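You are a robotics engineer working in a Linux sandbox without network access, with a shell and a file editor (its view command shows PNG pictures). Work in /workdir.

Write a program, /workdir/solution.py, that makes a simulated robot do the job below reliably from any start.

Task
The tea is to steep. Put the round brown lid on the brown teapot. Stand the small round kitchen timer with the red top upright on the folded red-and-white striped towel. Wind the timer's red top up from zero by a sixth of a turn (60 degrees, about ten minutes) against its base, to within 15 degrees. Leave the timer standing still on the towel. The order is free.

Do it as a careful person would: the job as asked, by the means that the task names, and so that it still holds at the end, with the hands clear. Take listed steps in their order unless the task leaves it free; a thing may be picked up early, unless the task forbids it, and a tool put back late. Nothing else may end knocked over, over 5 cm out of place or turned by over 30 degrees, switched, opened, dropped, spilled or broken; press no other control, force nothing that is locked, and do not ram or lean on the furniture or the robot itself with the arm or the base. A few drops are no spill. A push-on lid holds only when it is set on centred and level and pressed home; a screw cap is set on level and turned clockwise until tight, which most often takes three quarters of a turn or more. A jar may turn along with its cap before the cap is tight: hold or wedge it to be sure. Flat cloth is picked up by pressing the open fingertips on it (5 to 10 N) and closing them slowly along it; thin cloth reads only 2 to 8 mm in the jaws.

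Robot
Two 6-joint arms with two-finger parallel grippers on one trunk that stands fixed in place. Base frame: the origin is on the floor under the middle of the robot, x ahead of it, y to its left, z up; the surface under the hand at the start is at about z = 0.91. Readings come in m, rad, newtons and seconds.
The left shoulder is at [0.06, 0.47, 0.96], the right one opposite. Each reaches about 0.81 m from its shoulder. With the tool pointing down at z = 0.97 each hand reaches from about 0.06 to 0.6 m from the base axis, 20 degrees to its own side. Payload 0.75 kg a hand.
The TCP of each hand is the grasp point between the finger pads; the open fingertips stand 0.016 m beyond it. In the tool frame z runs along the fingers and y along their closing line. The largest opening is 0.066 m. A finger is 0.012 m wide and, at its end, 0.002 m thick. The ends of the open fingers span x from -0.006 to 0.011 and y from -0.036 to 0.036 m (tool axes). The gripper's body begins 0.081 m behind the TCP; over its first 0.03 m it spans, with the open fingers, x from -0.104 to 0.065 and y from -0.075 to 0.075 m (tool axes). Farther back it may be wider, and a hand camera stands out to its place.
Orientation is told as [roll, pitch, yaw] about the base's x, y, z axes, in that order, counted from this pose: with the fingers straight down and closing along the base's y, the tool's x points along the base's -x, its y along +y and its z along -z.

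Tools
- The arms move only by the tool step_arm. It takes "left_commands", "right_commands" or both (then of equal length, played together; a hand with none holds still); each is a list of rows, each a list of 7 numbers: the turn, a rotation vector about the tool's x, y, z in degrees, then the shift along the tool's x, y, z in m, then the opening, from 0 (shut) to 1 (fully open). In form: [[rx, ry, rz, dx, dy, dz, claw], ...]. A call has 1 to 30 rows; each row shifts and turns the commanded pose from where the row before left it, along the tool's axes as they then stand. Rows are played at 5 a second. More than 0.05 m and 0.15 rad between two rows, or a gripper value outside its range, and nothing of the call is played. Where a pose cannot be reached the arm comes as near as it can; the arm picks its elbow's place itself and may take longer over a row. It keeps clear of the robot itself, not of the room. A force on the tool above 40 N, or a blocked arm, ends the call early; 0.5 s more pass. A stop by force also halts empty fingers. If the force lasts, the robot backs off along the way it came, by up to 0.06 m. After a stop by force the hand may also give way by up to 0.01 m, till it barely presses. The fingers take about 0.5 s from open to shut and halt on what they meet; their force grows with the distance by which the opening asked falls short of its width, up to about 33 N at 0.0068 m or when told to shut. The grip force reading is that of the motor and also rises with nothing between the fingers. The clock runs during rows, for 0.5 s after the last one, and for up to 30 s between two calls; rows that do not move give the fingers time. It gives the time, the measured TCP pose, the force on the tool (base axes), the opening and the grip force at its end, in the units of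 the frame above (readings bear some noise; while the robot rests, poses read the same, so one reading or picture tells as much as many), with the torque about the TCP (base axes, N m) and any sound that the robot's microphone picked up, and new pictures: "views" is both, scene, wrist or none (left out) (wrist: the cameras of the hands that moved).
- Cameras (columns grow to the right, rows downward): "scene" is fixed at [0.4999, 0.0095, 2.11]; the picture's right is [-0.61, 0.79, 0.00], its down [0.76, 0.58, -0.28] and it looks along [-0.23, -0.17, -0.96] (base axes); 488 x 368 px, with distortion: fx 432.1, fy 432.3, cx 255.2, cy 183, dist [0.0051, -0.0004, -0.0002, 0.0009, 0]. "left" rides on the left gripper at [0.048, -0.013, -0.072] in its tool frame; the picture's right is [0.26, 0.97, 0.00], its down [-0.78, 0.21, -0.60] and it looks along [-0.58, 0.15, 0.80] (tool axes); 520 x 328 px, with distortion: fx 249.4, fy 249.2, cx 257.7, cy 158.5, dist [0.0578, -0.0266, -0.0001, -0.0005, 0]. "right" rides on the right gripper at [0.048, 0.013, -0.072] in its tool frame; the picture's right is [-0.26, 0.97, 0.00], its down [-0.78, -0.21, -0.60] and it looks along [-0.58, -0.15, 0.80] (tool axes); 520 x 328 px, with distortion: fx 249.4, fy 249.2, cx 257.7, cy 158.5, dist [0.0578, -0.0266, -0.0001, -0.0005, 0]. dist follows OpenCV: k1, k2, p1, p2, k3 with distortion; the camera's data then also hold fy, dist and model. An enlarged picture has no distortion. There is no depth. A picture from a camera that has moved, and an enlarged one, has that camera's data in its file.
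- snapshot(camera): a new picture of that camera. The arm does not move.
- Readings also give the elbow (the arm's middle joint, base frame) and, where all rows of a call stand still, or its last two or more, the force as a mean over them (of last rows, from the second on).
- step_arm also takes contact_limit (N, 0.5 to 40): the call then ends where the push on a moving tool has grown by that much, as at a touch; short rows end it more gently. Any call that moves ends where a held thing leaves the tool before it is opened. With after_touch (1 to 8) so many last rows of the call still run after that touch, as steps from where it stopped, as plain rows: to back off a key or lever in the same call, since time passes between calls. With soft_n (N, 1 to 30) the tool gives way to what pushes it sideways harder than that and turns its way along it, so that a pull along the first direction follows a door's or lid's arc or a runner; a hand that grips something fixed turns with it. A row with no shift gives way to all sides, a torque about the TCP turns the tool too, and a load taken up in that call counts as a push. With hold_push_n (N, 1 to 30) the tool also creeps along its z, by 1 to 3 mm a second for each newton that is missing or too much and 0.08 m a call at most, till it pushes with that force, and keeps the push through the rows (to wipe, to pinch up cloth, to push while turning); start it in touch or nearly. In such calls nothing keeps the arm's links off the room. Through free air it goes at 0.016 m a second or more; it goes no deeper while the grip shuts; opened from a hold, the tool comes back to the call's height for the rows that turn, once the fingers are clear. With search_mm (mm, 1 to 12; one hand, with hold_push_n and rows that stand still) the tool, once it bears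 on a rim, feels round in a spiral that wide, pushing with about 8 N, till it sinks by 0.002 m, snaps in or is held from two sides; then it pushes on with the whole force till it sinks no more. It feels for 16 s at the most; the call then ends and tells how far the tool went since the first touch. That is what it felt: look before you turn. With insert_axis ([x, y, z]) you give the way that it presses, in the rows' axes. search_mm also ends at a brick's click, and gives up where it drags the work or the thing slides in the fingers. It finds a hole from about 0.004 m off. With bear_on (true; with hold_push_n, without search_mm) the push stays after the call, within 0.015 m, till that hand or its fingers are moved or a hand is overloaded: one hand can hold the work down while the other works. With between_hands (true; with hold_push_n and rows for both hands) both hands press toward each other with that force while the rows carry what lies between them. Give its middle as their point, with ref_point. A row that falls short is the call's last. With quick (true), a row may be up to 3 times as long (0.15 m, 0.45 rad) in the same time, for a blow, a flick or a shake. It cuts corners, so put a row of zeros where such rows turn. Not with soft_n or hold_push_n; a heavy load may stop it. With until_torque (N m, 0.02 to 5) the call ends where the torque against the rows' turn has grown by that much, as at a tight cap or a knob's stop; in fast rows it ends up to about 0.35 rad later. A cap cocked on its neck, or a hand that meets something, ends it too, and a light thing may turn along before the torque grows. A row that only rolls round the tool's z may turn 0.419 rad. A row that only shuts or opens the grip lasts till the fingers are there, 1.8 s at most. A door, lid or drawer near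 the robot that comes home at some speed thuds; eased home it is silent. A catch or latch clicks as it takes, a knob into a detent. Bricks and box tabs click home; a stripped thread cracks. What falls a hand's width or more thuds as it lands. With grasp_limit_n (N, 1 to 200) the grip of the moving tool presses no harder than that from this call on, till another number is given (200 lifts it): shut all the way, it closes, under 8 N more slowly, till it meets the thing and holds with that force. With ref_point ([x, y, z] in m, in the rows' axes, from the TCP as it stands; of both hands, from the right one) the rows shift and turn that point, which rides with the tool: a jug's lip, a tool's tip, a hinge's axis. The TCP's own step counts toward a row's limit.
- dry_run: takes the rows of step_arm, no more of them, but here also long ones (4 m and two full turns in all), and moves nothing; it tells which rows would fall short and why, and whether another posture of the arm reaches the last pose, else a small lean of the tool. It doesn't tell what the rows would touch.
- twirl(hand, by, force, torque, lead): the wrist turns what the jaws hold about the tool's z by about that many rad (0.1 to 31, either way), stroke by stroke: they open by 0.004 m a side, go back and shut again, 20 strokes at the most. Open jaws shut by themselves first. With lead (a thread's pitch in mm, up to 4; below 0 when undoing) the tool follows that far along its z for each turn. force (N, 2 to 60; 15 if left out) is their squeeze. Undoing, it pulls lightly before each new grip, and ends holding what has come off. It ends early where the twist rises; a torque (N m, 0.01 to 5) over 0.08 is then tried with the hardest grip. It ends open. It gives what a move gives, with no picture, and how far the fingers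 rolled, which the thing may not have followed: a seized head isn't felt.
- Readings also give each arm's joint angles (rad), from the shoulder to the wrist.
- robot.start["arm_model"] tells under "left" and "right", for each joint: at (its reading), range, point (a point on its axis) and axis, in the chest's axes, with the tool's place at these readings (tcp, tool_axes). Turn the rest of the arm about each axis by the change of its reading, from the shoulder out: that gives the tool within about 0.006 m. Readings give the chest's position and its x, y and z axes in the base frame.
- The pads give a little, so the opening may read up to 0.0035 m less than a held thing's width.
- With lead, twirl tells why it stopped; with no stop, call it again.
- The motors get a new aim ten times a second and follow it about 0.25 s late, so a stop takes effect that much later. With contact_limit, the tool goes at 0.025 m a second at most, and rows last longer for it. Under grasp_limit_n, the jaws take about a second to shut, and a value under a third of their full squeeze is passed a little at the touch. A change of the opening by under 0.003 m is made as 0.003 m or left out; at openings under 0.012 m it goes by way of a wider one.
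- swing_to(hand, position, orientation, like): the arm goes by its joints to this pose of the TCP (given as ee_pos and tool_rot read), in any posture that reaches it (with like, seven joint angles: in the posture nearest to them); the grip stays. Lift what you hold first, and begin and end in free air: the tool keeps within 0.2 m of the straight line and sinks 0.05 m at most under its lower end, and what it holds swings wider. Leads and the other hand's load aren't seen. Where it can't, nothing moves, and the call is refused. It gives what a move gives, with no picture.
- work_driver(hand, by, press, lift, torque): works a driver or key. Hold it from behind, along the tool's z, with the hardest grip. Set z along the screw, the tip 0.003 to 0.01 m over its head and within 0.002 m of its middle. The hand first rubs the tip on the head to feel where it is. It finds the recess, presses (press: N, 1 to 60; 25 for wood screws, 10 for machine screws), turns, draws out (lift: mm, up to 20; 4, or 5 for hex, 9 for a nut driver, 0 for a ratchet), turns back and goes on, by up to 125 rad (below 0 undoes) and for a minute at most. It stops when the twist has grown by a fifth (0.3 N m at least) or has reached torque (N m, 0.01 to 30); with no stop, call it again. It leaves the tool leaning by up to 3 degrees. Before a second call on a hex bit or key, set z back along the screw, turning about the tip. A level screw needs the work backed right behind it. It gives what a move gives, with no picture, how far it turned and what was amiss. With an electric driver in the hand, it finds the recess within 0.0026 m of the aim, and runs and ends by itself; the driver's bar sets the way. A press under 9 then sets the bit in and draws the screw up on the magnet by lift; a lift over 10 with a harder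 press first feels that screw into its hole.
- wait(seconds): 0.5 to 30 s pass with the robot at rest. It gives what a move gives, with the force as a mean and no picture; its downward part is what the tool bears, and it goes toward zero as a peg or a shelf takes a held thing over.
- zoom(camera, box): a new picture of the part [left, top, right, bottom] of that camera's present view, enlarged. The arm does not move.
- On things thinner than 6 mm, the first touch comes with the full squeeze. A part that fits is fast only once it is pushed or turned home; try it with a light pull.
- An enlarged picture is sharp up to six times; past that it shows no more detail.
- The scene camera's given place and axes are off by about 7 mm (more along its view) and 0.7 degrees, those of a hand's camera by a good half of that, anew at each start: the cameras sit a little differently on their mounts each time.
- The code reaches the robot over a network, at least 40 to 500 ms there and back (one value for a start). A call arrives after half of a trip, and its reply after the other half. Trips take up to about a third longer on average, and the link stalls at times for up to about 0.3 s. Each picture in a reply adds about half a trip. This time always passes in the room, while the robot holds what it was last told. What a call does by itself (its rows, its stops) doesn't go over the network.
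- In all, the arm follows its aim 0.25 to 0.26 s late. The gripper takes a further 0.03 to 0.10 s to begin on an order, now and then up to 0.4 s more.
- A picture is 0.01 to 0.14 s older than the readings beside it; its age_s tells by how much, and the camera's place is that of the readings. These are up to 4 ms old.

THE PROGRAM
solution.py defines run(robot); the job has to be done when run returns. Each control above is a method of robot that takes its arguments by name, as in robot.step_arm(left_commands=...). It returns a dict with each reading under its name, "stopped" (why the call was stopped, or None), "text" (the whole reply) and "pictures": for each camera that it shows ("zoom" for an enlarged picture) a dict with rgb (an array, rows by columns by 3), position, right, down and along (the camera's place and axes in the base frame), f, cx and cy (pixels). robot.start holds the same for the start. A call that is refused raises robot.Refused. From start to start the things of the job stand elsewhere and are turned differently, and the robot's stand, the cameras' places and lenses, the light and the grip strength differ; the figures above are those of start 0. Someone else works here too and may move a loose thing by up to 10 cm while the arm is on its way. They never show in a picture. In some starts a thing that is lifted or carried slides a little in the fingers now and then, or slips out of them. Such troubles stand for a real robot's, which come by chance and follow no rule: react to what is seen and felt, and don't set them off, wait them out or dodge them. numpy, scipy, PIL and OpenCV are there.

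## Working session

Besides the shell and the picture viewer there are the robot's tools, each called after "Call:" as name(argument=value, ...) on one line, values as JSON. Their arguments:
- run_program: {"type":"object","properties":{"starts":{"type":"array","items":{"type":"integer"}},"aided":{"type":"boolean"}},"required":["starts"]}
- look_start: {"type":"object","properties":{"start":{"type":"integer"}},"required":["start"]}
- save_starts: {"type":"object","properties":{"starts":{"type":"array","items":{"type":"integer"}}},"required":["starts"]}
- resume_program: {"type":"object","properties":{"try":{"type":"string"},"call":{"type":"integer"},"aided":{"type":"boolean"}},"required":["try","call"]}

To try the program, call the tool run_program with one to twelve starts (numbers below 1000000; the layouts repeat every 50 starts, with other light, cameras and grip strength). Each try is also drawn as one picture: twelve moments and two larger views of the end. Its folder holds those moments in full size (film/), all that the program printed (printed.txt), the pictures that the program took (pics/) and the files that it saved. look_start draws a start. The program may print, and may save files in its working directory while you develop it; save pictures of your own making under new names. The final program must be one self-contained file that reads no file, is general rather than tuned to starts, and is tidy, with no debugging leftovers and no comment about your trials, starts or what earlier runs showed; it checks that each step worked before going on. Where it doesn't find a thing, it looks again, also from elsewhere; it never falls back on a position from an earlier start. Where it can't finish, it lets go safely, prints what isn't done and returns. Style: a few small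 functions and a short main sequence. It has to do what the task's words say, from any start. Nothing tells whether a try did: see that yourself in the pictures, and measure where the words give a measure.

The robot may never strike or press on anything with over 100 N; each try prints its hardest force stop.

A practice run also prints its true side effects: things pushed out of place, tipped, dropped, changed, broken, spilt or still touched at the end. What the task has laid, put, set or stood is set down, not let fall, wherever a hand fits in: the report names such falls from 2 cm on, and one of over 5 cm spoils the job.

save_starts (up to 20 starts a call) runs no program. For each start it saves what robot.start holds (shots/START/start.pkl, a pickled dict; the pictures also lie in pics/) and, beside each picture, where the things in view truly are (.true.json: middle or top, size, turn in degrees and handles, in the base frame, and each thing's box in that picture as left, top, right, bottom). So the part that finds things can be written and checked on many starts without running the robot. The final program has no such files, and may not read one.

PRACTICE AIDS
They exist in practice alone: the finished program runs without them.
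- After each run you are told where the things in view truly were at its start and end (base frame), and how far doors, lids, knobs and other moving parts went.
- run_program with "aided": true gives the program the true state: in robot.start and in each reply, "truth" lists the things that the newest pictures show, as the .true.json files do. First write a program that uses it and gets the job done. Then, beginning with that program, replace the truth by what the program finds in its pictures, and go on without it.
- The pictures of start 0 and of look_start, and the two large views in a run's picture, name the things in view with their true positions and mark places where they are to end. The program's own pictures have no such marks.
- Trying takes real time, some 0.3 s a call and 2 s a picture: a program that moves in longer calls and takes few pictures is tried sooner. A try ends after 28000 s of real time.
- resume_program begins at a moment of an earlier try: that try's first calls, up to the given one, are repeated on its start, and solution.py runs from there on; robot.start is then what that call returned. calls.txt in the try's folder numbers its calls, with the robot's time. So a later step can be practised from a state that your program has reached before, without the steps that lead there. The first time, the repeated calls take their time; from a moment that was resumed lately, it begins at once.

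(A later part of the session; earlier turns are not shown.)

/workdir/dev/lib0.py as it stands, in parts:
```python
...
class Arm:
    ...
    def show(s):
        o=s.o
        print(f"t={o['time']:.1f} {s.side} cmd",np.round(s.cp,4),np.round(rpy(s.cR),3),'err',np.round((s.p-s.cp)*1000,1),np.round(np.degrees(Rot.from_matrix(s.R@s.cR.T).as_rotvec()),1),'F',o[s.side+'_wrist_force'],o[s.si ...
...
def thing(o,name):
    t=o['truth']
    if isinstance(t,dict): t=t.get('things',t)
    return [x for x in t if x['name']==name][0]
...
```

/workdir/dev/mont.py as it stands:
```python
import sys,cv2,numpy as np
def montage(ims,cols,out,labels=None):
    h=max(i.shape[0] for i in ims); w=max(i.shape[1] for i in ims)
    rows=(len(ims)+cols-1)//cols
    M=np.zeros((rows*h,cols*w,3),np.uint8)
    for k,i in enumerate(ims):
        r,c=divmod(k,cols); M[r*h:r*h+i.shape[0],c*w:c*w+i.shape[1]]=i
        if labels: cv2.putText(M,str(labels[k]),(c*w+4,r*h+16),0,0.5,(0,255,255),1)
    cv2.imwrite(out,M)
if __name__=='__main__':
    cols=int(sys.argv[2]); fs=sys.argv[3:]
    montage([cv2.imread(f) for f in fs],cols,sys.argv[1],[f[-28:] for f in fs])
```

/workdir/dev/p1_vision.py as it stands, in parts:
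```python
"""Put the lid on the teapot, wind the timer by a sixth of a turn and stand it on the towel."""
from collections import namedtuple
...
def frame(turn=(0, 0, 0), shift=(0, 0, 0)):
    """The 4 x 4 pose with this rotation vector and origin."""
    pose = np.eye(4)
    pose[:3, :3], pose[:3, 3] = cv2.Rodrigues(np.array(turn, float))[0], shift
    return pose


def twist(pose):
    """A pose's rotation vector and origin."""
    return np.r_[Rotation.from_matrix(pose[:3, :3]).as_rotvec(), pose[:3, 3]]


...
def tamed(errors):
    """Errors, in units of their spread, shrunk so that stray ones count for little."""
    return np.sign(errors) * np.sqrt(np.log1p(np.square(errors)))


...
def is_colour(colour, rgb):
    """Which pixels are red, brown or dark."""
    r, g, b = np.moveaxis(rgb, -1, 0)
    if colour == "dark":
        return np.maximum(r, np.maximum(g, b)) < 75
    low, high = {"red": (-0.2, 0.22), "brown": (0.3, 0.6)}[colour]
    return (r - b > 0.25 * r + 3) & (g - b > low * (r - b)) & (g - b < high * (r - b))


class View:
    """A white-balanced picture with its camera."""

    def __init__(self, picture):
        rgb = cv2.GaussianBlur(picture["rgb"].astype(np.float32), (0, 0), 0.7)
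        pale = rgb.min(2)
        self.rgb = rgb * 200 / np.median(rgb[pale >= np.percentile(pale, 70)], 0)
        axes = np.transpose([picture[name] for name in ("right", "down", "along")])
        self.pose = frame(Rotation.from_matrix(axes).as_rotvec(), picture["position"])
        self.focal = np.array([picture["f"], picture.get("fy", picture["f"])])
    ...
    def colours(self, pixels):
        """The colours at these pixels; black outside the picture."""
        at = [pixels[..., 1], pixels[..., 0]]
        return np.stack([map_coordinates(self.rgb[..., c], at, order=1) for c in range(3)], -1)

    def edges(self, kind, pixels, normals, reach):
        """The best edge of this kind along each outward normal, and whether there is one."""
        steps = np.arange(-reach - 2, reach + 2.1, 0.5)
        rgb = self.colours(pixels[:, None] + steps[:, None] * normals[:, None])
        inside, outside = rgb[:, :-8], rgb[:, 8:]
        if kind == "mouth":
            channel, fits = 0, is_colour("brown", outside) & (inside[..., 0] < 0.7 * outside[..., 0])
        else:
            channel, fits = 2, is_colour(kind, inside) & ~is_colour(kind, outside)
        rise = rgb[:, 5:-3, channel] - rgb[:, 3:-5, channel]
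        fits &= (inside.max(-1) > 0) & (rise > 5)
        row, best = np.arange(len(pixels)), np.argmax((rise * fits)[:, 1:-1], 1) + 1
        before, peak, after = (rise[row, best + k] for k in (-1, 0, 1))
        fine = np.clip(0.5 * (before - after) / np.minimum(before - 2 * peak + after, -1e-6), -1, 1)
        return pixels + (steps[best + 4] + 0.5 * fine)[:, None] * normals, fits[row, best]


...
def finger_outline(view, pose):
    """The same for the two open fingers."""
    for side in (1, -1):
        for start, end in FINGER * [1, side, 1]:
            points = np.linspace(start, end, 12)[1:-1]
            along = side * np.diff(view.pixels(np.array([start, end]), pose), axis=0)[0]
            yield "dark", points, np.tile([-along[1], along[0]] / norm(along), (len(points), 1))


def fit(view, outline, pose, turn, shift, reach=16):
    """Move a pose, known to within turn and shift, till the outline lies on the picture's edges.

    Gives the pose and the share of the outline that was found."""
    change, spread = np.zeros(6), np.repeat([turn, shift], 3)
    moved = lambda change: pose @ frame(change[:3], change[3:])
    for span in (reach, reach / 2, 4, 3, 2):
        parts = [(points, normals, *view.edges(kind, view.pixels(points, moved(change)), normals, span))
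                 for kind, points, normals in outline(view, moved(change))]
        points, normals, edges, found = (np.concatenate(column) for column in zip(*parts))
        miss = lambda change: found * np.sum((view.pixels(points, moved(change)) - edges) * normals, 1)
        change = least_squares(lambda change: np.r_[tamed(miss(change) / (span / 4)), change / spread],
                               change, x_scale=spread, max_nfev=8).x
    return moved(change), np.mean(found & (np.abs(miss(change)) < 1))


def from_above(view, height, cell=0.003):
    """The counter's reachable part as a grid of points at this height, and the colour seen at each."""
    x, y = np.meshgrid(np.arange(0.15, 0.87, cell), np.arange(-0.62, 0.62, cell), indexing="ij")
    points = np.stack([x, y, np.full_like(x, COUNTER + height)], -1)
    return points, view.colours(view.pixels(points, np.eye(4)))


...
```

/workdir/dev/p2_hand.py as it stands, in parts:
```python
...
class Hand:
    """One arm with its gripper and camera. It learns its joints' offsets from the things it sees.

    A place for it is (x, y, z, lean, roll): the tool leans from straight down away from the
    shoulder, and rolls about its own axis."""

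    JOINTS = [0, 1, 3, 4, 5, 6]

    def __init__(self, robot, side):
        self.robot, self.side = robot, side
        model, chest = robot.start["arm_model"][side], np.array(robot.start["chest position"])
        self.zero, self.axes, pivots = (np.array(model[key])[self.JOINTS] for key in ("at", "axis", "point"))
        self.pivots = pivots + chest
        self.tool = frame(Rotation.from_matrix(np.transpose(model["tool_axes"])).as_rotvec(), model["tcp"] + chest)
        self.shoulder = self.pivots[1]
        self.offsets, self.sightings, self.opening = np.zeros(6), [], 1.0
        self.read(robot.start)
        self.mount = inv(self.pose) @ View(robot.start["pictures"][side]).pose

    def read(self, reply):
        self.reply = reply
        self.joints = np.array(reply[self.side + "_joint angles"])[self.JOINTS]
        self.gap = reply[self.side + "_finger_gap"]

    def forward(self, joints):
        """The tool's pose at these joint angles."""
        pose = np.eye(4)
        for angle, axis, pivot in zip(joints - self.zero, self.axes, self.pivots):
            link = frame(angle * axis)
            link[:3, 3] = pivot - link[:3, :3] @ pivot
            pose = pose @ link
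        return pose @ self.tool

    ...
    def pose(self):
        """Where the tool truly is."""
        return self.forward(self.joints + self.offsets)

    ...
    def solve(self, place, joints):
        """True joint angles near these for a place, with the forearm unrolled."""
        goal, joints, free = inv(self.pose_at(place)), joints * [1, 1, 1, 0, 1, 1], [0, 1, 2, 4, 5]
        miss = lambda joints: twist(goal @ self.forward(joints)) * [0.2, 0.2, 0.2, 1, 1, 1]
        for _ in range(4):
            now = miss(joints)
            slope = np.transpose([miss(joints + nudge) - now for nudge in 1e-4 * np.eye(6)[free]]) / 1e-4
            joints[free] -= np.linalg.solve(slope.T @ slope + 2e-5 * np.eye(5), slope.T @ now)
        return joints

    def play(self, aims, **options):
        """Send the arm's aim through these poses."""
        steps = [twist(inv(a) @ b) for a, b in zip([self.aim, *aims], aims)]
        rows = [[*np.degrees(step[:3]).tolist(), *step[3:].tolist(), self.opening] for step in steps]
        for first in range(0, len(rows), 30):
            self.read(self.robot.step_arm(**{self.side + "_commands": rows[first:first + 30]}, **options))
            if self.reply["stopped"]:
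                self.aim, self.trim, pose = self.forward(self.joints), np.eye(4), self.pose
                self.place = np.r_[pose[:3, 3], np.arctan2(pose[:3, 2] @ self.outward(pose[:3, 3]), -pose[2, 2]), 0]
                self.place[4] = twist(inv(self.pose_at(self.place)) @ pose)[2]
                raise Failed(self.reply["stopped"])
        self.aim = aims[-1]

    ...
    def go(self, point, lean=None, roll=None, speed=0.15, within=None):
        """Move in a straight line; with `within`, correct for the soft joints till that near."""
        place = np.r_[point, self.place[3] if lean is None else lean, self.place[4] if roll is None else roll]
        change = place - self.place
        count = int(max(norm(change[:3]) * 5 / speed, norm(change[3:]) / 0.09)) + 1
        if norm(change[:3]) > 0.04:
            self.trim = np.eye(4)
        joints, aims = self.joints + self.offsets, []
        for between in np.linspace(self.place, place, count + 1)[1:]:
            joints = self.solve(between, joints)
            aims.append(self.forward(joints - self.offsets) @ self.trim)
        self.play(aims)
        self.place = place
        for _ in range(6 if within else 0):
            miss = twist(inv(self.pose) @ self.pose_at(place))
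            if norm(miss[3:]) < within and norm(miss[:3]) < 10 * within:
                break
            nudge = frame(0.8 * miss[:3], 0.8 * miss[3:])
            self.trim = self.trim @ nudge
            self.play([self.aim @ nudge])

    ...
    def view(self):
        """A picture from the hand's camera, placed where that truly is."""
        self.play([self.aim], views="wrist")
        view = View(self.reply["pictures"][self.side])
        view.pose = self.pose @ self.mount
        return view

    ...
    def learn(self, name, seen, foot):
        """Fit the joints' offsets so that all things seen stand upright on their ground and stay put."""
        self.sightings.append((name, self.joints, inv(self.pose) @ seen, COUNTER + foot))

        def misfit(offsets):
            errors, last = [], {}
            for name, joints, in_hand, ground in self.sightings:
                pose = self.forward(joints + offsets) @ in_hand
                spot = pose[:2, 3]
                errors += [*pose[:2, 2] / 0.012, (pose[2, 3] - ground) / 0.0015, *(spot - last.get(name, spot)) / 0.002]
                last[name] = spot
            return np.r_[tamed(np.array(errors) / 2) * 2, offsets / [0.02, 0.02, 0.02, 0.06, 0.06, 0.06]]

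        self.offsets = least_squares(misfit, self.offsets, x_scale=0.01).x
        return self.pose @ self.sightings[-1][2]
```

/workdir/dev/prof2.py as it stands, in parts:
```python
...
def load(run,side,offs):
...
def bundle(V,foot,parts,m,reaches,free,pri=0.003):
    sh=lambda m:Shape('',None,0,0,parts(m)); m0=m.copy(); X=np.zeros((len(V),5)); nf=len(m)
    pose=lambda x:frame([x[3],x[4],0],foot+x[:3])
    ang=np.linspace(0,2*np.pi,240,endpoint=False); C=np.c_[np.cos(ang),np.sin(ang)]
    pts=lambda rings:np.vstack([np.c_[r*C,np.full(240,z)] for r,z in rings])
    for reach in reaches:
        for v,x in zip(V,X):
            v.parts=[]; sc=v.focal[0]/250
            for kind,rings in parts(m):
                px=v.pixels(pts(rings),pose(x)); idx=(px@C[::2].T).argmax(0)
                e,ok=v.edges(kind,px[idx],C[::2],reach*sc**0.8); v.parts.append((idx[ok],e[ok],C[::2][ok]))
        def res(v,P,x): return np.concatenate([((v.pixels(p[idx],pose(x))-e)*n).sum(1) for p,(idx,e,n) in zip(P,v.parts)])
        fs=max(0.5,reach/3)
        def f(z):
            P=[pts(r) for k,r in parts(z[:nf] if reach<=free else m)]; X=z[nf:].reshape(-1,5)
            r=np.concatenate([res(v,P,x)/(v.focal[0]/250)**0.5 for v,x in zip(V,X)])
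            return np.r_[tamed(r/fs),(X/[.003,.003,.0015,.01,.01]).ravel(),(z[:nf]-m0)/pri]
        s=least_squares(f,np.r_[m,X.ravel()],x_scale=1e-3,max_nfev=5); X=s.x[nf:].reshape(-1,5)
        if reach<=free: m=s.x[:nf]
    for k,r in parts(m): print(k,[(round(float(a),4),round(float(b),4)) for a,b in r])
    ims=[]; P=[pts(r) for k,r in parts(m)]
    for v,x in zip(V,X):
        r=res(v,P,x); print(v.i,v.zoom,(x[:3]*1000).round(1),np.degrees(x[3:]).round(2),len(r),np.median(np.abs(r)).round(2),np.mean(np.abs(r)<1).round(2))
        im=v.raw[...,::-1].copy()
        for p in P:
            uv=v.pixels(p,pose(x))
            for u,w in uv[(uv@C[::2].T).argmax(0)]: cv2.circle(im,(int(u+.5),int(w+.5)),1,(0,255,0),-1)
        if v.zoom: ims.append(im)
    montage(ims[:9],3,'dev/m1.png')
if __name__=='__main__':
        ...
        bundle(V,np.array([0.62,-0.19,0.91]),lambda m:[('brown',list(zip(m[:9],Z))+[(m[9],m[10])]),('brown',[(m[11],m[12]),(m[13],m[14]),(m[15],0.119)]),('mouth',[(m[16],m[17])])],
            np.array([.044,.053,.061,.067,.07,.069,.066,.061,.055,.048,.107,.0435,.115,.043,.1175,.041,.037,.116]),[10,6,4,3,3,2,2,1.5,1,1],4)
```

View /workdir/dev/m2.png

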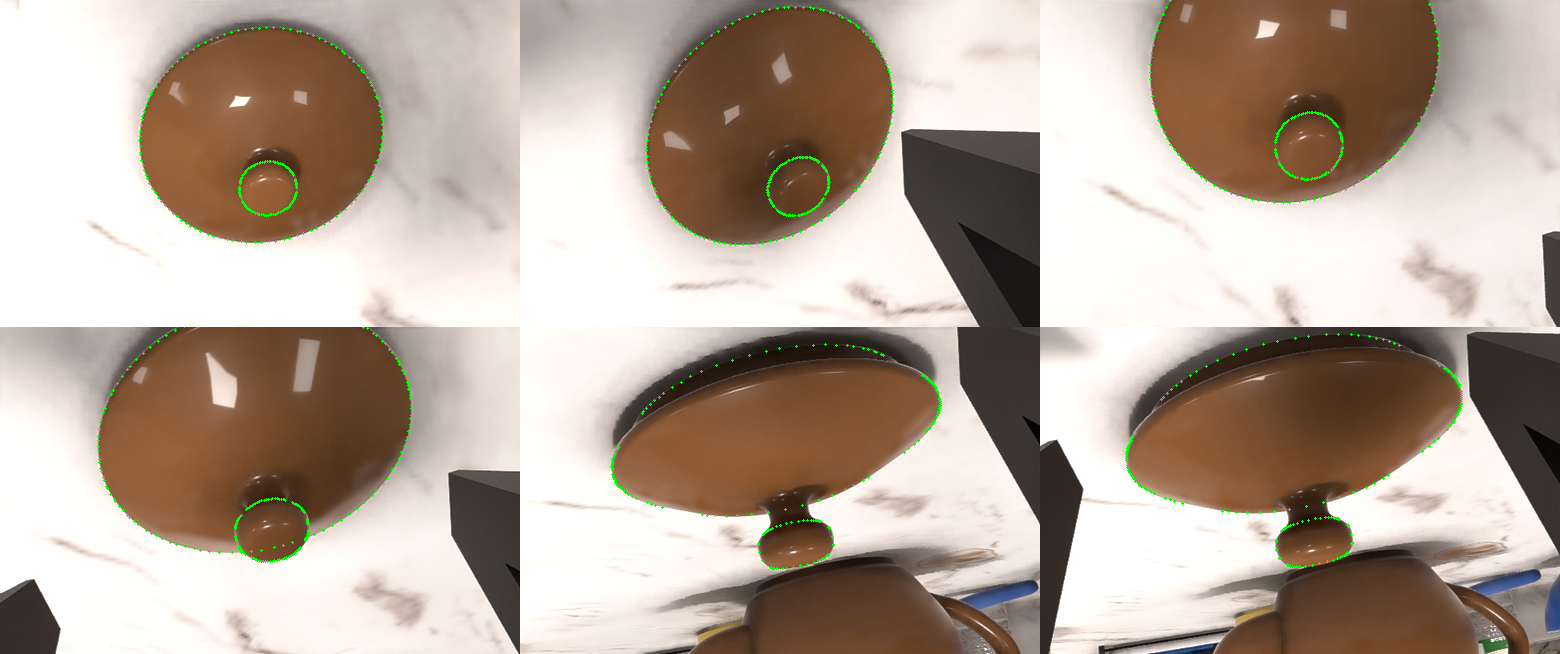

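View /workdir/dev/m1.png

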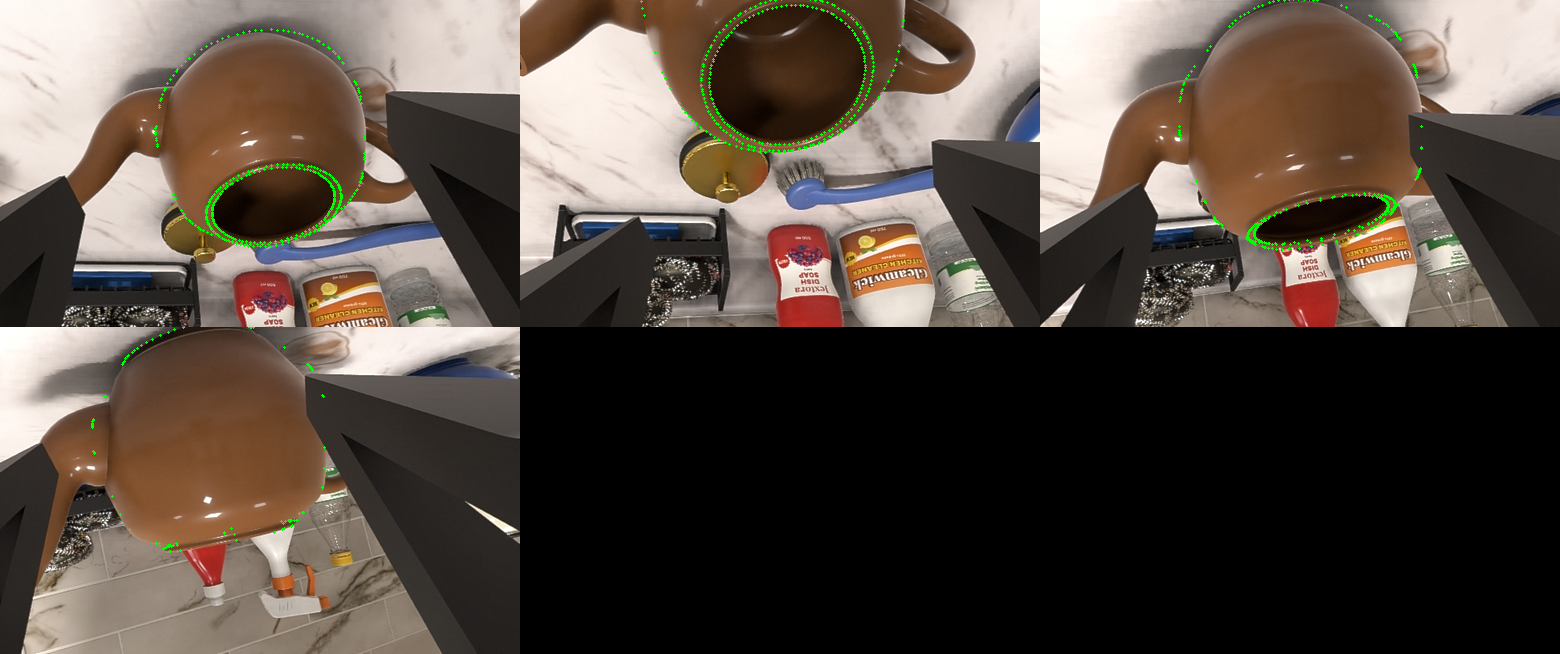

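```bash
cd /workdir; python - <<'E'
s=open('dev/prof2.py').read()
s=s.replace("np.array([.044,.053,.061,.067,.07,.069,.066,.061,.055,.048,.107,.0435,.115,.043,.1175,.041,.037,.116]),[10,6,4,3,3,2,2,1.5,1,1],4)",
"np.array([.043,.049,.055,.061,.066,.0685,.068,.065,.059,.05,.109,.0435,.115,.043,.1175,.041,.0375,.116]),[8,8,6,4,3,3,2,2,1.5,1,1],6)")
s=s.replace("""            for u,w in uv[(uv@C[::2].T).argmax(0)]: cv2.circle(im,(int(u+.5),int(w+.5)),1,(0,255,0),-1)
        if v.zoom: ims.append(im)""","""            hull=cv2.convexHull((uv*16*1.5+4).astype(np.int32))
            if im.shape[1]<600: im=cv2.resize(im,None,fx=1.5,fy=1.5,interpolation=cv2.INTER_CUBIC)
            cv2.polylines(im,[hull],True,(0,255,0),1,cv2.LINE_AA,4)
        if v.zoom: ims.append(im)""").replace("montage(ims[:9],3","montage(ims[:6],2")
open('dev/prof2.py','w').write(s)
E
python dev/prof2.py pot
```

```text
brown [(0.0438, 0.003), (0.0482, 0.012), (0.055, 0.022), (0.0625, 0.035), (0.067, 0.05), (0.0685, 0.065), (0.0653, 0.078), (0.0632, 0.09), (0.0598, 0.1), (0.0455, 0.1126)]
brown [(0.0421, 0.1161), (0.0412, 0.1176), (0.0361, 0.119)]
mouth [(0.0384, 0.1155)]
13 False [-3.8  3.5 -1.5] [-0.23  0.24] 219 0.18 0.95
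15 True [-3.9  3.6  0.1] [-0.17 -0.2 ] 195 0.27 0.84
17 False [-0.5  3.2 -0.4] [ 0.08 -1.35] 152 0.29 0.99
19 True [-1.3  3.4  0.8] [ 0.02 -0.86] 174 0.28 0.9
21 False [-5.2  2.6 -1. ] [-0.79  0.78] 196 0.25 0.85
23 True [-5.4  2.4 -0.7] [-0.77  0.61] 189 0.24 0.84
25 False [-4.   2.7 -4.3] [-0.2   0.27] 158 0.17 0.99
27 True [ 0.   3.6 -2.7] [-0.01 -1.71] 155 0.13 0.94
```

View /workdir/dev/m1.png

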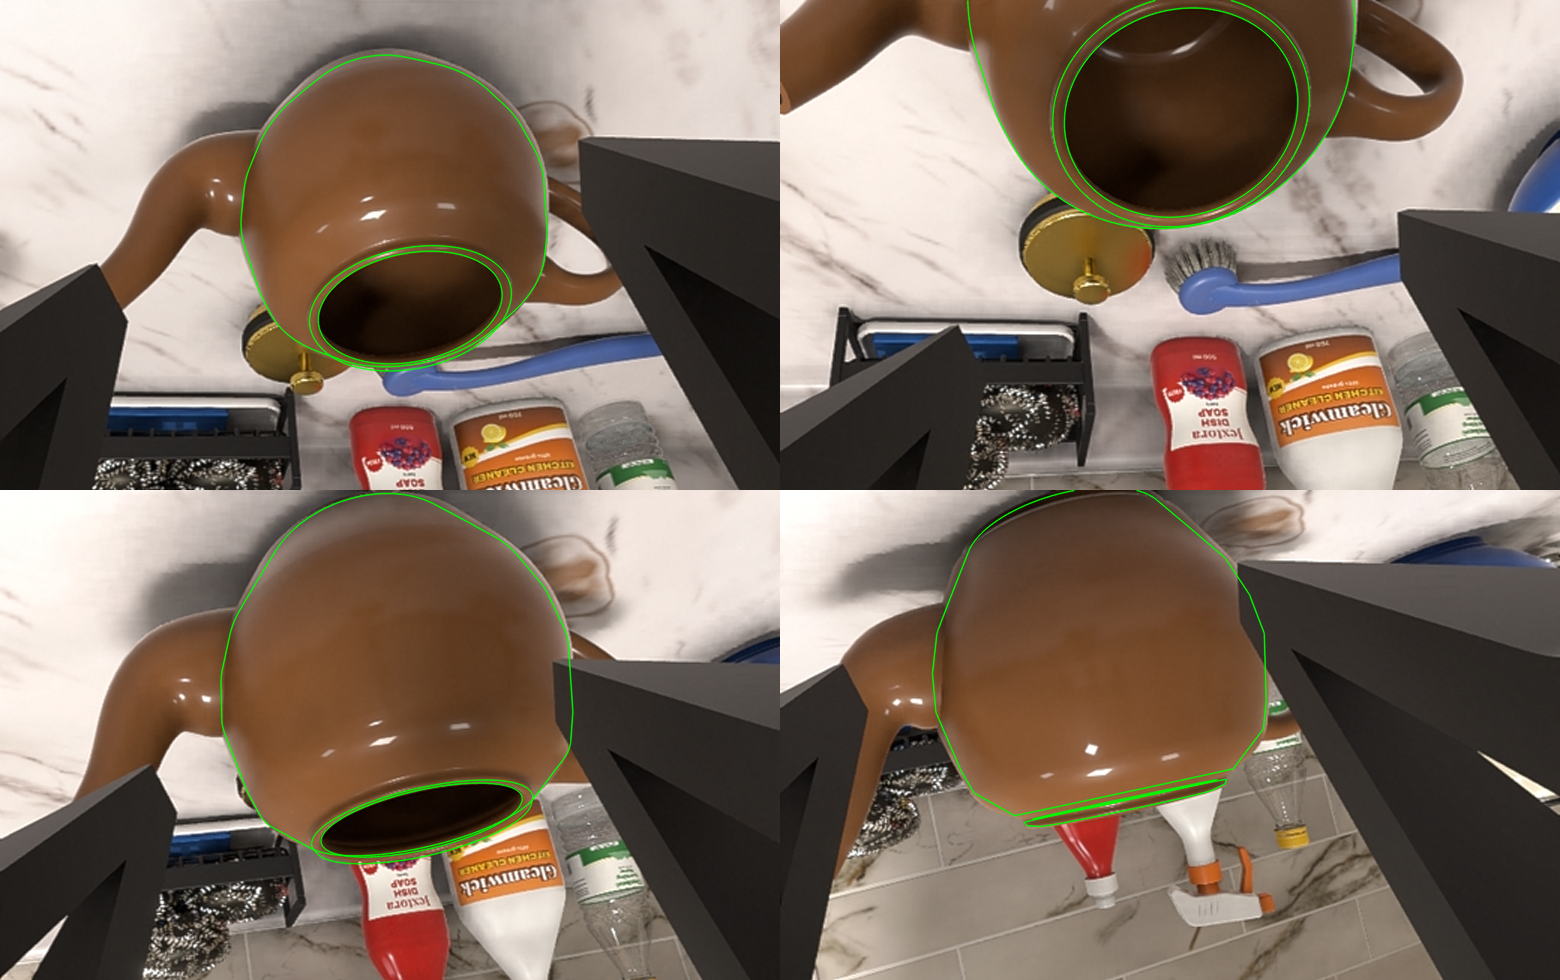

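```bash
cd /workdir; mkdir -p dev/old; cp dev/p1_vision.py dev/p2_hand.py dev/p9_log.py dev/old/
cat > dev/main.py <<'E'
"""Put the lid on the teapot, wind the timer by a sixth of a turn and stand it on the towel."""
from collections import namedtuple
from functools import partial

import cv2
import numpy as np
from numpy.linalg import inv, norm
from scipy.ndimage import map_coordinates
from scipy.optimize import least_squares
from scipy.spatial.transform import Rotation

COUNTER, TOWEL_TOP, LID_SEAT = 0.91, 0.927, 1.021
UP, LEVEL = np.array([0.0, 0.0, 1.0]), np.array([1.0, 1.0, 0.0])
WIND = np.radians(64)  # a little over a sixth of a turn: the timer runs while it is carried

# A round thing, in metres from its foot: the colour, radius and height of the disc that it shows
# from above, its clearest edge with that edge's rings of (radius, height), and the height and
# width at which it is gripped.
Shape = namedtuple("Shape", "name colour radius height edge rings grip width")
TIMER = Shape("timer", "red", 0.031, 0.053, "red",
              [(0.0305, 0.049), (0.029, 0.055), (0.0278, 0.057), (0.0195, 0.061)], 0.042, 0.061)
LID = Shape("lid", "brown", 0.043, 0.008, "brown",
            [(0.0364, 0.0), (0.043, 0.008), (0.041, 0.0103), (0.029, 0.0163), (0.011, 0.0195)], 0.035, 0.019)
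POT = Shape("teapot", "brown", 0.07, 0.06, "hole", [(0.0384, 0.1155)], None, None)

# The back, tip and front edges of one open finger, and other points, in the tool's frame.
FINGER = np.array([[(14.6, 48.0, -15.0), (8.3, 35.4, 15.7)],
                   [(8.3, 33.0, 15.7), (-1.45, 33.0, 15.7)],
                   [(-1.45, 33.0, 15.7), (-12.2, 35.9, -15.0)]]) / 1000
WRIST, PADS = np.array([0, 0, -0.2]), np.array([0.003, 0, 0.007])


class Failed(Exception):
    """A step did not work."""


# ---------------------------------------------------------------- geometry

def frame(turn=(0, 0, 0), shift=(0, 0, 0)):
    """The 4 x 4 pose with this rotation vector and origin."""
    pose = np.eye(4)
    pose[:3, :3], pose[:3, 3] = cv2.Rodrigues(np.array(turn, float))[0], shift
    return pose


def twist(pose):
    """A pose's rotation vector and origin."""
    return np.r_[Rotation.from_matrix(pose[:3, :3]).as_rotvec(), pose[:3, 3]]


def apply(pose, points):
    return points @ pose[:3, :3].T + pose[:3, 3]


def at_height(point, z):
    return np.r_[point[:2], z]


def ring(radius, z, angles):
    return np.c_[radius * np.cos(angles), radius * np.sin(angles), np.full(len(angles), z)]


def tamed(errors):
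    """Errors, in units of their spread, shrunk so that stray ones count for little."""
    return np.sign(errors) * np.sqrt(np.log1p(np.square(errors)))


# ---------------------------------------------------------------- seeing

def is_colour(colour, rgb):
    """Which pixels are red, brown or dark."""
    r, g, b = np.moveaxis(rgb, -1, 0)
    if colour == "dark":
        return np.maximum(r, np.maximum(g, b)) < 75
    low, high = {"red": (-0.2, 0.22), "brown": (0.3, 0.6)}[colour]
    return (r - b > 0.25 * r + 3) & (g - b > low * (r - b)) & (g - b < high * (r - b))


class View:
    """A white-balanced picture with its camera."""

    def __init__(self, picture, pose=None):
        rgb = cv2.GaussianBlur(picture["rgb"].astype(np.float32), (0, 0), 0.7)
        pale = rgb.min(2)
        self.rgb = rgb * 200 / np.median(rgb[pale >= np.percentile(pale, 70)], 0)
        axes = Rotation.from_matrix(np.transpose([picture[name] for name in ("right", "down", "along")]))
        self.pose = frame(axes.as_rotvec(), picture["position"]) if pose is None else pose
        self.focal = np.array([picture["f"], picture.get("fy", picture["f"])])
        self.middle = np.array([picture["cx"], picture["cy"]])
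        self.lens = picture.get("dist", (0, 0))[:2]

    def pixels(self, points, pose=np.eye(4)):
        """Where points of a thing at this pose show."""
        local = apply(inv(self.pose) @ pose, points)
        flat = local[..., :2] / np.maximum(local[..., 2:], 1e-3)
        square = np.minimum(np.sum(flat ** 2, -1, keepdims=True), 2.0)
        return flat * (1 + self.lens[0] * square + self.lens[1] * square ** 2) * self.focal + self.middle

    def colours(self, pixels):
        """The colours at these pixels; black outside the picture."""
        at = [pixels[..., 1], pixels[..., 0]]
        return np.stack([map_coordinates(self.rgb[..., c], at, order=1) for c in range(3)], -1)

    def edges(self, kind, pixels, normals, reach):
        """The best edge of this kind along each outward normal, and whether there is one."""
        steps = np.arange(-reach - 2, reach + 2.1, 0.5)
        rgb = self.colours(pixels[:, None] + steps[:, None] * normals[:, None])
        inside, outside = rgb[:, :-8], rgb[:, 8:]
        if kind == "hole":
            channel, fits = 0, is_colour("brown", outside) & (inside[..., 0] < 0.7 * outside[..., 0])
        else:
            channel, fits = 2, is_colour(kind, inside) & ~is_colour(kind, outside)
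        rise = rgb[:, 5:-3, channel] - rgb[:, 3:-5, channel]
        fits &= (inside.max(-1) > 0) & (rise > 5)
        row, best = np.arange(len(pixels)), np.argmax((rise * fits)[:, 1:-1], 1) + 1
        before, peak, after = (rise[row, best + k] for k in (-1, 0, 1))
        fine = np.clip(0.5 * (before - after) / np.minimum(before - 2 * peak + after, -1e-6), -1, 1)
        return pixels + (steps[best + 4] + 0.5 * fine)[:, None] * normals, fits[row, best]


def round_outline(shape, view, pose):
    """The kind of a round thing's edge, points on its outline and their normals in the picture."""
    angles = np.linspace(0, 2 * np.pi, 240, endpoint=False)
    points = np.vstack([ring(radius, z, angles) for radius, z in shape.rings])
    normals = ring(1, 0, angles[::3])[:, :2]
    return shape.edge, points[np.argmax(view.pixels(points, pose) @ normals.T, 0)], normals


def finger_outline(view, pose):
    """The same for the two open fingers."""
    edges = np.vstack([FINGER, FINGER[:, ::-1] * [1, -1, 1]])
    along = np.diff(view.pixels(edges, pose), axis=1)[:, 0]
    normals = along[:, ::-1] * [-1, 1] / norm(along, axis=1, keepdims=True)
    return "dark", np.vstack(np.linspace(edges[:, 0], edges[:, 1], 12)[1:-1]), np.tile(normals, (10, 1))


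def fit(view, outline, pose, turn, shift, reach=16):
    """Move a pose, known to within turn and shift, till the outline lies on the picture's edges.

    Gives the share of the outline that was found, and the pose."""
    change, spread = np.zeros(6), np.repeat([turn, shift], 3)

    def moved(change):
        return pose @ frame(change[:3], change[3:])

    def miss(change):
        return found * np.sum((view.pixels(points, moved(change)) - edges) * normals, 1)

    for span in (reach, reach / 2, 4, 3, 2):
        kind, points, normals = outline(view, moved(change))
        edges, found = view.edges(kind, view.pixels(points, moved(change)), normals, span)
        change = least_squares(lambda change: np.r_[tamed(miss(change) / (span / 4)), change / spread],
                               change, x_scale=spread, max_nfev=8).x
    return np.mean(found & (np.abs(miss(change)) < 1)), moved(change)


def from_above(view, z, cell):
    """The counter's reachable part as a grid of points at this height, and the colour seen at each."""
    x, y = np.meshgrid(np.arange(0.15, 0.87, cell), np.arange(-0.62, 0.62, cell), indexing="ij")
    points = np.stack([x, y, np.full_like(x, z)], -1)
    return points, view.colours(view.pixels(points))


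def discs(view, shape, ground, cell=0.003):
    """The likeliest places for a round thing's foot: discs of its colour and size with none around them."""
    points, rgb = from_above(view, ground + shape.height, cell)
    own = is_colour(shape.colour, rgb)
    size = int(1.5 * shape.radius / cell)
    radius = np.hypot(*np.mgrid[-size:size + 1, -size:size + 1]) * cell / shape.radius
    disc, around = radius < 0.95, (radius > 1.1) & (radius < 1.45)
    score = cv2.filter2D(own - 1.0 * (~own & ~is_colour("dark", rgb)), -1, disc / disc.sum())
    score -= cv2.filter2D(1.5 * own, -1, around / around.sum())
    for _ in range(3):
        best = np.unravel_index(np.argmax(score), score.shape)
        if score[best] > 0.15:
            yield at_height(points[best], ground)
        score[norm(points - points[best], axis=-1) < 1.5 * shape.radius] = -1


def find_round(shape, view):
    """The foot of a round thing in a view from afar, or None."""
    fits = [fit(view, partial(round_outline, shape), frame(shift=foot), 0.005, 0.01, reach=8)
            for foot in discs(view, shape, COUNTER)]
    share, pose = max(fits, key=lambda found: found[0], default=(0, None))
    return at_height(pose[:3, 3], COUNTER) if share > 0.6 else None


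def find_towel(view, cell=0.003):
    """The middle of the towel's top: a square patch of red stripes. Or None."""
    points, rgb = from_above(view, TOWEL_TOP, cell)
    red = is_colour("red", rgb).astype(np.uint8)
    patches = cv2.morphologyEx(red, cv2.MORPH_CLOSE, cv2.getStructuringElement(cv2.MORPH_ELLIPSE, (11, 11)))
    for contour in cv2.findContours(patches, cv2.RETR_EXTERNAL, cv2.CHAIN_APPROX_SIMPLE)[0]:
        (column, row), sides, _ = cv2.minAreaRect(contour)
        if 0.12 < min(sides) * cell and max(sides) * cell < 0.19:
            return points[round(row), round(column)]
    return None


# ---------------------------------------------------------------- a hand

class Hand:
    """One arm with its gripper and camera. It learns its joints' offsets from the things it sees.

    A place for it is (x, y, z, lean, roll): the tool leans from straight down away from the
    shoulder, and rolls about its own axis."""

    JOINTS = [0, 1, 3, 4, 5, 6]

    def __init__(self, robot, side):
        self.robot, self.side = robot, side
        model, chest = robot.start["arm_model"][side], np.array(robot.start["chest position"])
        self.zero, self.axes, pivots = (np.array(model[key])[self.JOINTS] for key in ("at", "axis", "point"))
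        self.pivots, self.shoulder = pivots + chest, pivots[1] + chest
        self.tool = frame(Rotation.from_matrix(np.transpose(model["tool_axes"])).as_rotvec(), model["tcp"] + chest)
        self.offsets, self.sightings, self.opening, self.grips = np.zeros(6), [], 1.0, 0
        self.read(robot.start)
        self.mount = inv(self.pose) @ View(robot.start["pictures"][side]).pose
        self.place = None

    def read(self, reply):
        self.reply = reply
        self.joints = np.array(reply[self.side + "_joint angles"])[self.JOINTS]
        self.gap = reply[self.side + "_finger_gap"]

    def forward(self, joints):
        """The tool's pose at these joint angles."""
        pose = np.eye(4)
        for angle, axis, pivot in zip(joints - self.zero, self.axes, self.pivots):
            link = frame(angle * axis)
            link[:3, 3] = pivot - link[:3, :3] @ pivot
            pose = pose @ link
        return pose @ self.tool

    @property
    def pose(self):
        """Where the tool truly is."""
        return self.forward(self.joints + self.offsets)

    def away(self, point):
        """How far a point lies from the shoulder, seen from above."""
        return norm((point - self.shoulder) * LEVEL)

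    def pose_at(self, place):
        x, y, _ = place[:3] - self.shoulder
        return frame(np.arctan2(y, x) * UP, place[:3]) @ frame((0, np.pi - place[3], 0)) @ frame(place[4] * UP)

    def place_for(self, point, at, least_lean, roll=0.0):
        """The place that has a point at `at` in the tool's frame, leaning as far as it must to reach."""
        for lean in np.arange(least_lean, 1.3, 0.01):
            place = np.r_[point, lean, roll]
            for _ in range(4):
                place[:3] = point - self.pose_at(place)[:3, :3] @ at
            if norm(apply(self.pose_at(place), WRIST) - self.shoulder) < 0.592:
                return place
        raise Failed("out of reach")

    def solve(self, place, joints):
        """True joint angles near these for a place, with the forearm unrolled."""
        goal, joints, free = inv(self.pose_at(place)), joints * [1, 1, 1, 0, 1, 1], [0, 1, 2, 4, 5]

        def miss(joints):
            return twist(goal @ self.forward(joints)) * [0.2, 0.2, 0.2, 1, 1, 1]

        for _ in range(4):
            now = miss(joints)
            slope = np.transpose([miss(joints + nudge) - now for nudge in 1e-4 * np.eye(6)[free]]) / 1e-4
            joints[free] -= np.linalg.solve(slope.T @ slope + 2e-5 * np.eye(5), slope.T @ now)
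        return joints

    def take_over(self):
        """Go on from where the arm has come to rest."""
        self.aim, self.trim, pose = self.forward(self.joints), np.eye(4), self.pose
        self.place = np.r_[pose[:3, 3], np.arccos(-pose[2, 2]), 0]
        self.place[4] = twist(inv(self.pose_at(self.place)) @ pose)[2]

    def play(self, aims, **options):
        """Send the arm's aim through these poses."""
        rows = []
        for aim in aims:
            step = twist(inv(self.aim) @ aim)
            count = int(max(norm(step[:3]) / 0.145, norm(step[3:]) / 0.048)) + 1
            for left in range(count, 0, -1):
                step = twist(inv(self.aim) @ aim) / left
                self.aim = self.aim @ frame(step[:3], step[3:])
                rows.append([*np.degrees(step[:3]).tolist(), *step[3:].tolist(), self.opening])
        for first in range(0, len(rows), 30):
            self.read(self.robot.step_arm(**{self.side + "_commands": rows[first:first + 30]}, **options))
            if self.reply["stopped"]:
                self.take_over()
                raise Failed(self.reply["stopped"])

    def move(self, place, speed=0.15, within=None):
        """Move in a straight line; with `within`, correct for the soft joints till that near."""
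        change = place - self.place
        count = int(max(norm(change[:3]) * 5 / speed, norm(change[3:]) / 0.13)) + 1
        if norm(change[:3]) > 0.04:
            self.trim = np.eye(4)
        joints, aims = self.joints + self.offsets, []
        for between in np.linspace(self.place, place, count + 1)[1:]:
            joints = self.solve(between, joints)
            aims.append(self.forward(joints - self.offsets) @ self.trim)
        self.play(aims)
        self.place = place
        for _ in range(6 if within else 0):
            miss = twist(inv(self.pose) @ self.pose_at(place))
            if norm(miss[3:]) < within and norm(miss[:3]) < 10 * within:
                break
            nudge = frame(0.8 * miss[:3], 0.8 * miss[3:])
            self.trim = self.trim @ nudge
            if norm(self.trim[:3, 3]) > 0.025:
                raise Failed("something is in the hand's way")
            self.play([self.aim @ nudge])

    def go(self, point, at, lean, roll=0.0, **how):
        """Move till a point lies at `at` in the tool's frame."""
        self.move(self.place_for(point, at, lean, roll), **how)

    def shift(self, step, roll=0.0, **how):
        self.move(self.place + np.r_[step, 0, roll], **how)

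    def park(self):
        """Rise clear of everything and swing out of the scene camera's way."""
        home = self.shoulder + [0.19, 0.06 * self.shoulder[1], 0.2]
        if self.place is not None and norm(self.place[:3] - home) < 0.001:
            return
        if self.place is not None:
            self.go(at_height(self.place, 1.13), np.zeros(3), *self.place[3:])
        self.place, self.trim = np.r_[home, 0, 0], np.eye(4)
        self.aim = self.pose_at(self.place)
        angles = Rotation.from_matrix(self.aim[:3, :3] @ np.diag([-1, 1, -1])).as_euler("xyz")
        self.read(self.robot.swing_to(hand=self.side, position=home.tolist(), orientation=angles.tolist(),
                                      like=self.robot.start[self.side + "_joint angles"]))

    def grip(self, shape):
        """Shut the fingers on a thing."""
        self.opening, self.grips = 0.0, self.grips + 1
        self.play([self.aim] * 3)
        if abs(self.gap - shape.width) > 0.003:
            raise Failed(f"the {shape.name} is not in the fingers")

    def release(self):
        """Open the fingers and draw them back."""
        self.opening = 1.0
        self.play([self.aim] * 3)
        self.shift(0.012 * UP - 0.027 * self.pose[:3, 2], speed=0.05)

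    def view(self):
        """A picture from the hand's camera, placed where that truly is."""
        self.play([self.aim], views="wrist")
        view = View(self.reply["pictures"][self.side], self.pose @ self.mount)
        if not self.sightings:  # the open fingers in it tell how the camera sits on the hand
            share, tool = fit(view, finger_outline, self.pose, 0.004, 0.004, reach=28)
            if share > 0.7:
                self.mount = inv(tool) @ view.pose
                view.pose = self.pose @ self.mount
        return view

    def learn(self, shape, seen, ground):
        """Fit the joints' offsets so that all things seen stand upright on their ground and stay put.

        Gives the foot of the thing just seen."""
        self.sightings.append(((shape.name, self.grips), self.joints, inv(self.pose) @ seen, ground))

        def misfit(offsets):
            errors, last = [], {}
            for name, joints, in_hand, ground in self.sightings:
                pose = self.forward(joints + offsets) @ in_hand
                spot = pose[:2, 3]
                errors += [*pose[:2, 2] / 0.024, (pose[2, 3] - ground) / 0.003, *(spot - last.get(name, spot)) / 0.004]
                last[name] = spot
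            return np.r_[2 * tamed(np.array(errors)), offsets / [0.02, 0.02, 0.02, 0.06, 0.06, 0.06]]

        self.offsets = least_squares(misfit, self.offsets, x_scale=0.01).x
        return (self.pose @ self.sightings[-1][2])[:3, 3]
E
cat > dev/t_scene.py <<'E'
import sys,pickle,json,time; sys.path.insert(0,'dev')
from main import *
for s in range(40):
    st=pickle.load(open(f'shots/{s}/start.pkl','rb')); T={x['name']:x for x in json.load(open(f'shots/{s}/pics/000_scene.true.json'))['things']}
    v=View(st['pictures']['scene']); line=f'{s:2}'
    for sh,n in ((TIMER,'dial'),(LID,'teapot lid'),(POT,'teapot')):
        r=[]
        for p in discs(v,sh,COUNTER):
            q,P=fit(v,partial(round_outline,sh),frame(shift=p),0.005,0.01,8)
            r.append(f"{1000*norm(P[:2,3]-T[n]['centre'][:2]):.0f}:{q:.2f}")
        line+=f" | {' '.join(r):27}"
    w=find_towel(v); t=find_round(TIMER,v)
    print(line,None if w is None else ((w[:2]-T['folded tea towel']['centre'][:2])*1000).round(),None if w is None else ((w[:2]-t[:2]+T['dial']['centre'][:2]-T['folded tea towel']['centre'][:2])*1000).round())
E
python dev/t_scene.py
```

```text
 0 | 21:1.00 609:0.25            | 24:1.00 287:0.28            | 20:1.00                     [22. -3.] [2. 3.]
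 1 | 13:1.00                     | 14:1.00 316:0.26            | 11:0.81                     [  8. -12.] [-0. -2.]
 2 | 8:1.00 175:0.49             | 13:0.49                     | 10:0.85                     [-8. -4.] [-5.  3.]
 3 | 8:1.00 220:0.49             | 1:0.93 268:0.26             | 2:0.78                      [ 3. -4.] [  2. -12.]
 4 | 17:1.00                     | 17:1.00 301:0.23            | 21:0.97                     [-3. 13.] [ 6. -1.]
 5 | 8:1.00                      | 11:0.99 275:0.24 342:0.23   | 11:1.00                     [ 0. 15.] [5. 9.]
 6 | 6:1.00                      | 4:0.96 226:0.23 233:0.17    | 6:1.00 450:0.00             [-4.  4.] [2. 5.]
 7 | 15:1.00 234:0.33            | 16:0.97 241:0.25 412:0.05   | 14:1.00                     [-9. -8.] [-3.  5.]
 8 | 7:1.00 299:0.36 376:0.38    | 7:0.99 207:0.20 228:0.24    | 8:1.00 411:0.00             [ 6. 15.] [1. 9.]
 9 | 5:1.00                      | 8:1.00 697:0.25 450:0.17    | 6:0.81 681:0.15 524:0.17    [-3. -5.] [ 2. -6.]
10 | 8:1.00 279:0.44             | 13:1.00                     | 14:0.72                     [20. -9.] [13. -8.]
11 | 11:1.00 902:0.07 502:0.21   | 9:1.00 315:0.24             | 5:1.00                      [ 1. -7.] [4. 3.]
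12 | 3:1.00                      | 4:1.00 224:0.26 407:0.19    | 9:0.95                      [3. 0.] [ 1. -2.]
13 | 6:1.00 550:0.28             | 9:1.00 261:0.29             | 5:1.00                      [11. -1.] [5. 0.]
14 | 16:1.00 286:0.51 240:0.51   | 20:1.00 285:0.26            | 18:0.85                     [-12.   0.] [ -0. -10.]
15 | 6:1.00 174:0.38             | 10:0.97                     | 16:1.00                     [-6. -6.] [-2. -2.]
16 | 16:1.00 433:0.25            | 12:0.94 256:0.23            | 11:0.89                     [ 9. 10.] [ 6. -6.]
17 | 17:1.00                     | 13:1.00 589:0.14 644:0.15   | 7:0.80 651:0.00             [ 2. 15.] [-3. -1.]
18 | 4:0.96 284:0.39             | 3:1.00                      | 11:0.82                     [ 0. -7.] [-4. -9.]
19 | 23:1.00 244:0.47            | 18:0.88 330:0.26            | 21:1.00                     [19. -6.] [-2.  1.]
20 | 9:1.00                      | 338:0.23                    | 11:1.00                     [ 6. -4.] [2. 3.]
21 | 27:0.78 280:0.45 375:0.40   | 18:0.97 310:0.24            | 18:0.86                     [-12. -18.] [12. -7.]
22 | 4:1.00                      | 3:1.00 302:0.23             | 7:1.00                      [ 6. -5.] [ 3. -4.]
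23 | 2:1.00                      | 4:0.75                      | 5:1.00                      [-3.  4.] [-5.  5.]
24 | 10:0.89                     | 9:1.00 510:0.15             | 13:0.89                     [-7.  8.] [-3. -0.]
25 | 10:1.00 295:0.39 532:0.09   | 10:1.00 313:0.23 256:0.25   | 6:1.00 469:0.00 705:0.00    [ 7. -1.] [1. 7.]
26 | 9:1.00                      | 10:1.00 244:0.26            | 5:0.81                      [  4. -10.] [ 2. -1.]
27 | 15:1.00 515:0.28            | 15:1.00 247:0.28            | 11:1.00                     [-7. -8.] [-1.  6.]
28 | 5:1.00 226:0.41 240:0.45    | 5:1.00 530:0.15 442:0.17    | 2:0.96 578:0.17 489:0.17    [  2. -13.] [  7. -14.]
29 | 10:1.00                     | 12:1.00 230:0.23            | 15:0.91 508:0.00 417:0.00   [-10.   6.] [-2.  1.]
30 | 11:1.00                     | 9:1.00 215:0.23 382:0.33    | 11:1.00                     [-7.  2.] [2. 8.]
31 | 18:1.00 293:0.40            | 11:1.00 217:0.40            | 10:0.85 327:0.00            [4. 4.] [  1. -14.]
32 | 15:1.00 220:0.34 131:0.39   | 11:0.99 300:0.12 322:0.15   | 13:1.00                     [-12.   1.] [ 2. -3.]
33 | 6:1.00                      | 9:1.00                      | 14:0.74                     [-2. -9.] [ 0. -4.]
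34 | 13:1.00 182:0.45            | 9:1.00                      | 6:0.75                      [13. -8.] [  3. -17.]
35 | 20:1.00                     | 13:1.00 266:0.25            | 11:0.97                     [-6. -1.] [  9. -14.]
36 | 7:1.00 209:0.39             | 8:1.00 470:0.17 294:0.16    | 2:0.97 442:0.07             None None
37 | 11:1.00                     | 9:1.00 455:0.28 753:0.16    | 4:0.76 670:0.00 704:0.00    [10. -1.] [-1. -2.]
38 | 12:1.00 646:0.35            | 13:0.99 665:0.12 284:0.21   | 9:1.00 499:0.00 695:0.00    [-8. -9.] [0. 0.]
39 | 22:1.00                     | 19:1.00 685:0.26 596:0.26   | 24:0.81                     [-3. 22.] [0. 1.]
```

```bash
cd /workdir; cat > dev/t_towel.py <<'E'
import sys,pickle,json,time; sys.path.insert(0,'dev')
from main import *
from mont import montage
ims=[];E=[]
for s in range(40):
    st=pickle.load(open(f'shots/{s}/start.pkl','rb')); T={x['name']:x for x in json.load(open(f'shots/{s}/pics/000_scene.true.json'))['things']}
    v=View(st['pictures']['scene']); t=find_round(TIMER,v); c=np.array(T['folded tea towel']['centre'])
    P,rgb=from_above(v,TOWEL_TOP,0.003); red=1.0*is_colour('red',rgb)
    g=cv2.GaussianBlur(red,(0,0),0.05/0.003,borderType=cv2.BORDER_CONSTANT); b=np.unravel_index(g.argmax(),g.shape); w=P[b]
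    g2=g.copy(); g2[norm(P-w,axis=-1)<0.16]=0
    e=(w[:2]-t[:2]+T['dial']['centre'][:2]-c[:2])*1000; E.append(e)
    print(s,round(g.max(),2),round(g2.max(),2),((w-c)[:2]*1000).round(),e.round())
    if s in(36,34,35,10,28,31,3,21):
        im=np.clip(rgb[...,::-1],0,255).astype(np.uint8).copy(); im2=im.copy(); im2[red>0]=(0,255,0); cv2.circle(im2,b[::-1],3,(255,0,0),-1); ims+= [im,im2]
print(np.std(E,0),np.mean(E,0))
montage(ims,4,'dev/m1.png')
E
python dev/t_towel.py
```

```text
0 0.53 0.18 [25. -3.] [5. 3.]
1 0.53 0.21 [  8. -15.] [-0. -5.]
2 0.43 0.19 [  7. -16.] [10. -9.]
3 0.49 0.19 [0. 2.] [-1. -6.]
4 0.52 0.19 [-3. 16.] [6. 2.]
5 0.48 0.19 [ 6. 12.] [11.  6.]
6 0.44 0.19 [17. -5.] [23. -4.]
7 0.52 0.2 [-6. -8.] [0. 5.]
8 0.45 0.19 [15.  0.] [10. -6.]
9 0.5 0.18 [ 0. -5.] [ 5. -6.]
10 0.48 0.2 [14. -6.] [ 7. -5.]
11 0.53 0.19 [ 1. -7.] [4. 3.]
12 0.54 0.19 [3. 3.] [1. 1.]
13 0.5 0.19 [14. -7.] [ 8. -6.]
14 0.51 0.2 [-12.  -3.] [ -0. -13.]
15 0.52 0.2 [ 0. -6.] [ 4. -2.]
16 0.51 0.2 [ 9. 10.] [ 6. -6.]
17 0.51 0.21 [ 5. 12.] [-0. -4.]
18 0.52 0.2 [  3. -10.] [ -1. -12.]
19 0.46 0.19 [ 22. -15.] [ 1. -8.]
20 0.52 0.19 [ 9. -4.] [5. 3.]
21 0.44 0.17 [  3. -12.] [27. -1.]
22 0.52 0.2 [ 3. -5.] [-0. -4.]
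23 0.51 0.18 [0. 4.] [-2.  5.]
24 0.44 0.19 [-13. -13.] [ -9. -21.]
25 0.51 0.19 [10. -1.] [4. 7.]
26 0.5 0.19 [  4. -10.] [ 2. -1.]
27 0.5 0.18 [ -4. -11.] [2. 3.]
28 0.52 0.2 [  2. -13.] [  7. -14.]
29 0.53 0.19 [-10.   6.] [-2.  1.]
30 0.51 0.19 [-7. -1.] [2. 5.]
31 0.51 0.2 [4. 7.] [  1. -11.]
32 0.51 0.2 [-12.   1.] [ 2. -3.]
33 0.51 0.2 [ -2. -12.] [ 0. -7.]
34 0.5 0.19 [16. -2.] [  6. -11.]
35 0.5 0.19 [-9. -1.] [  6. -14.]
36 0.3 0.19 [25. 35.] [23. 28.]
37 0.54 0.19 [10. -1.] [-1. -2.]
38 0.51 0.19 [ -2. -12.] [ 6. -3.]
39 0.53 0.19 [-3. 19.] [ 0. -2.]
[6.91878148 8.04881696] [ 4.44721902 -2.77539648]
```

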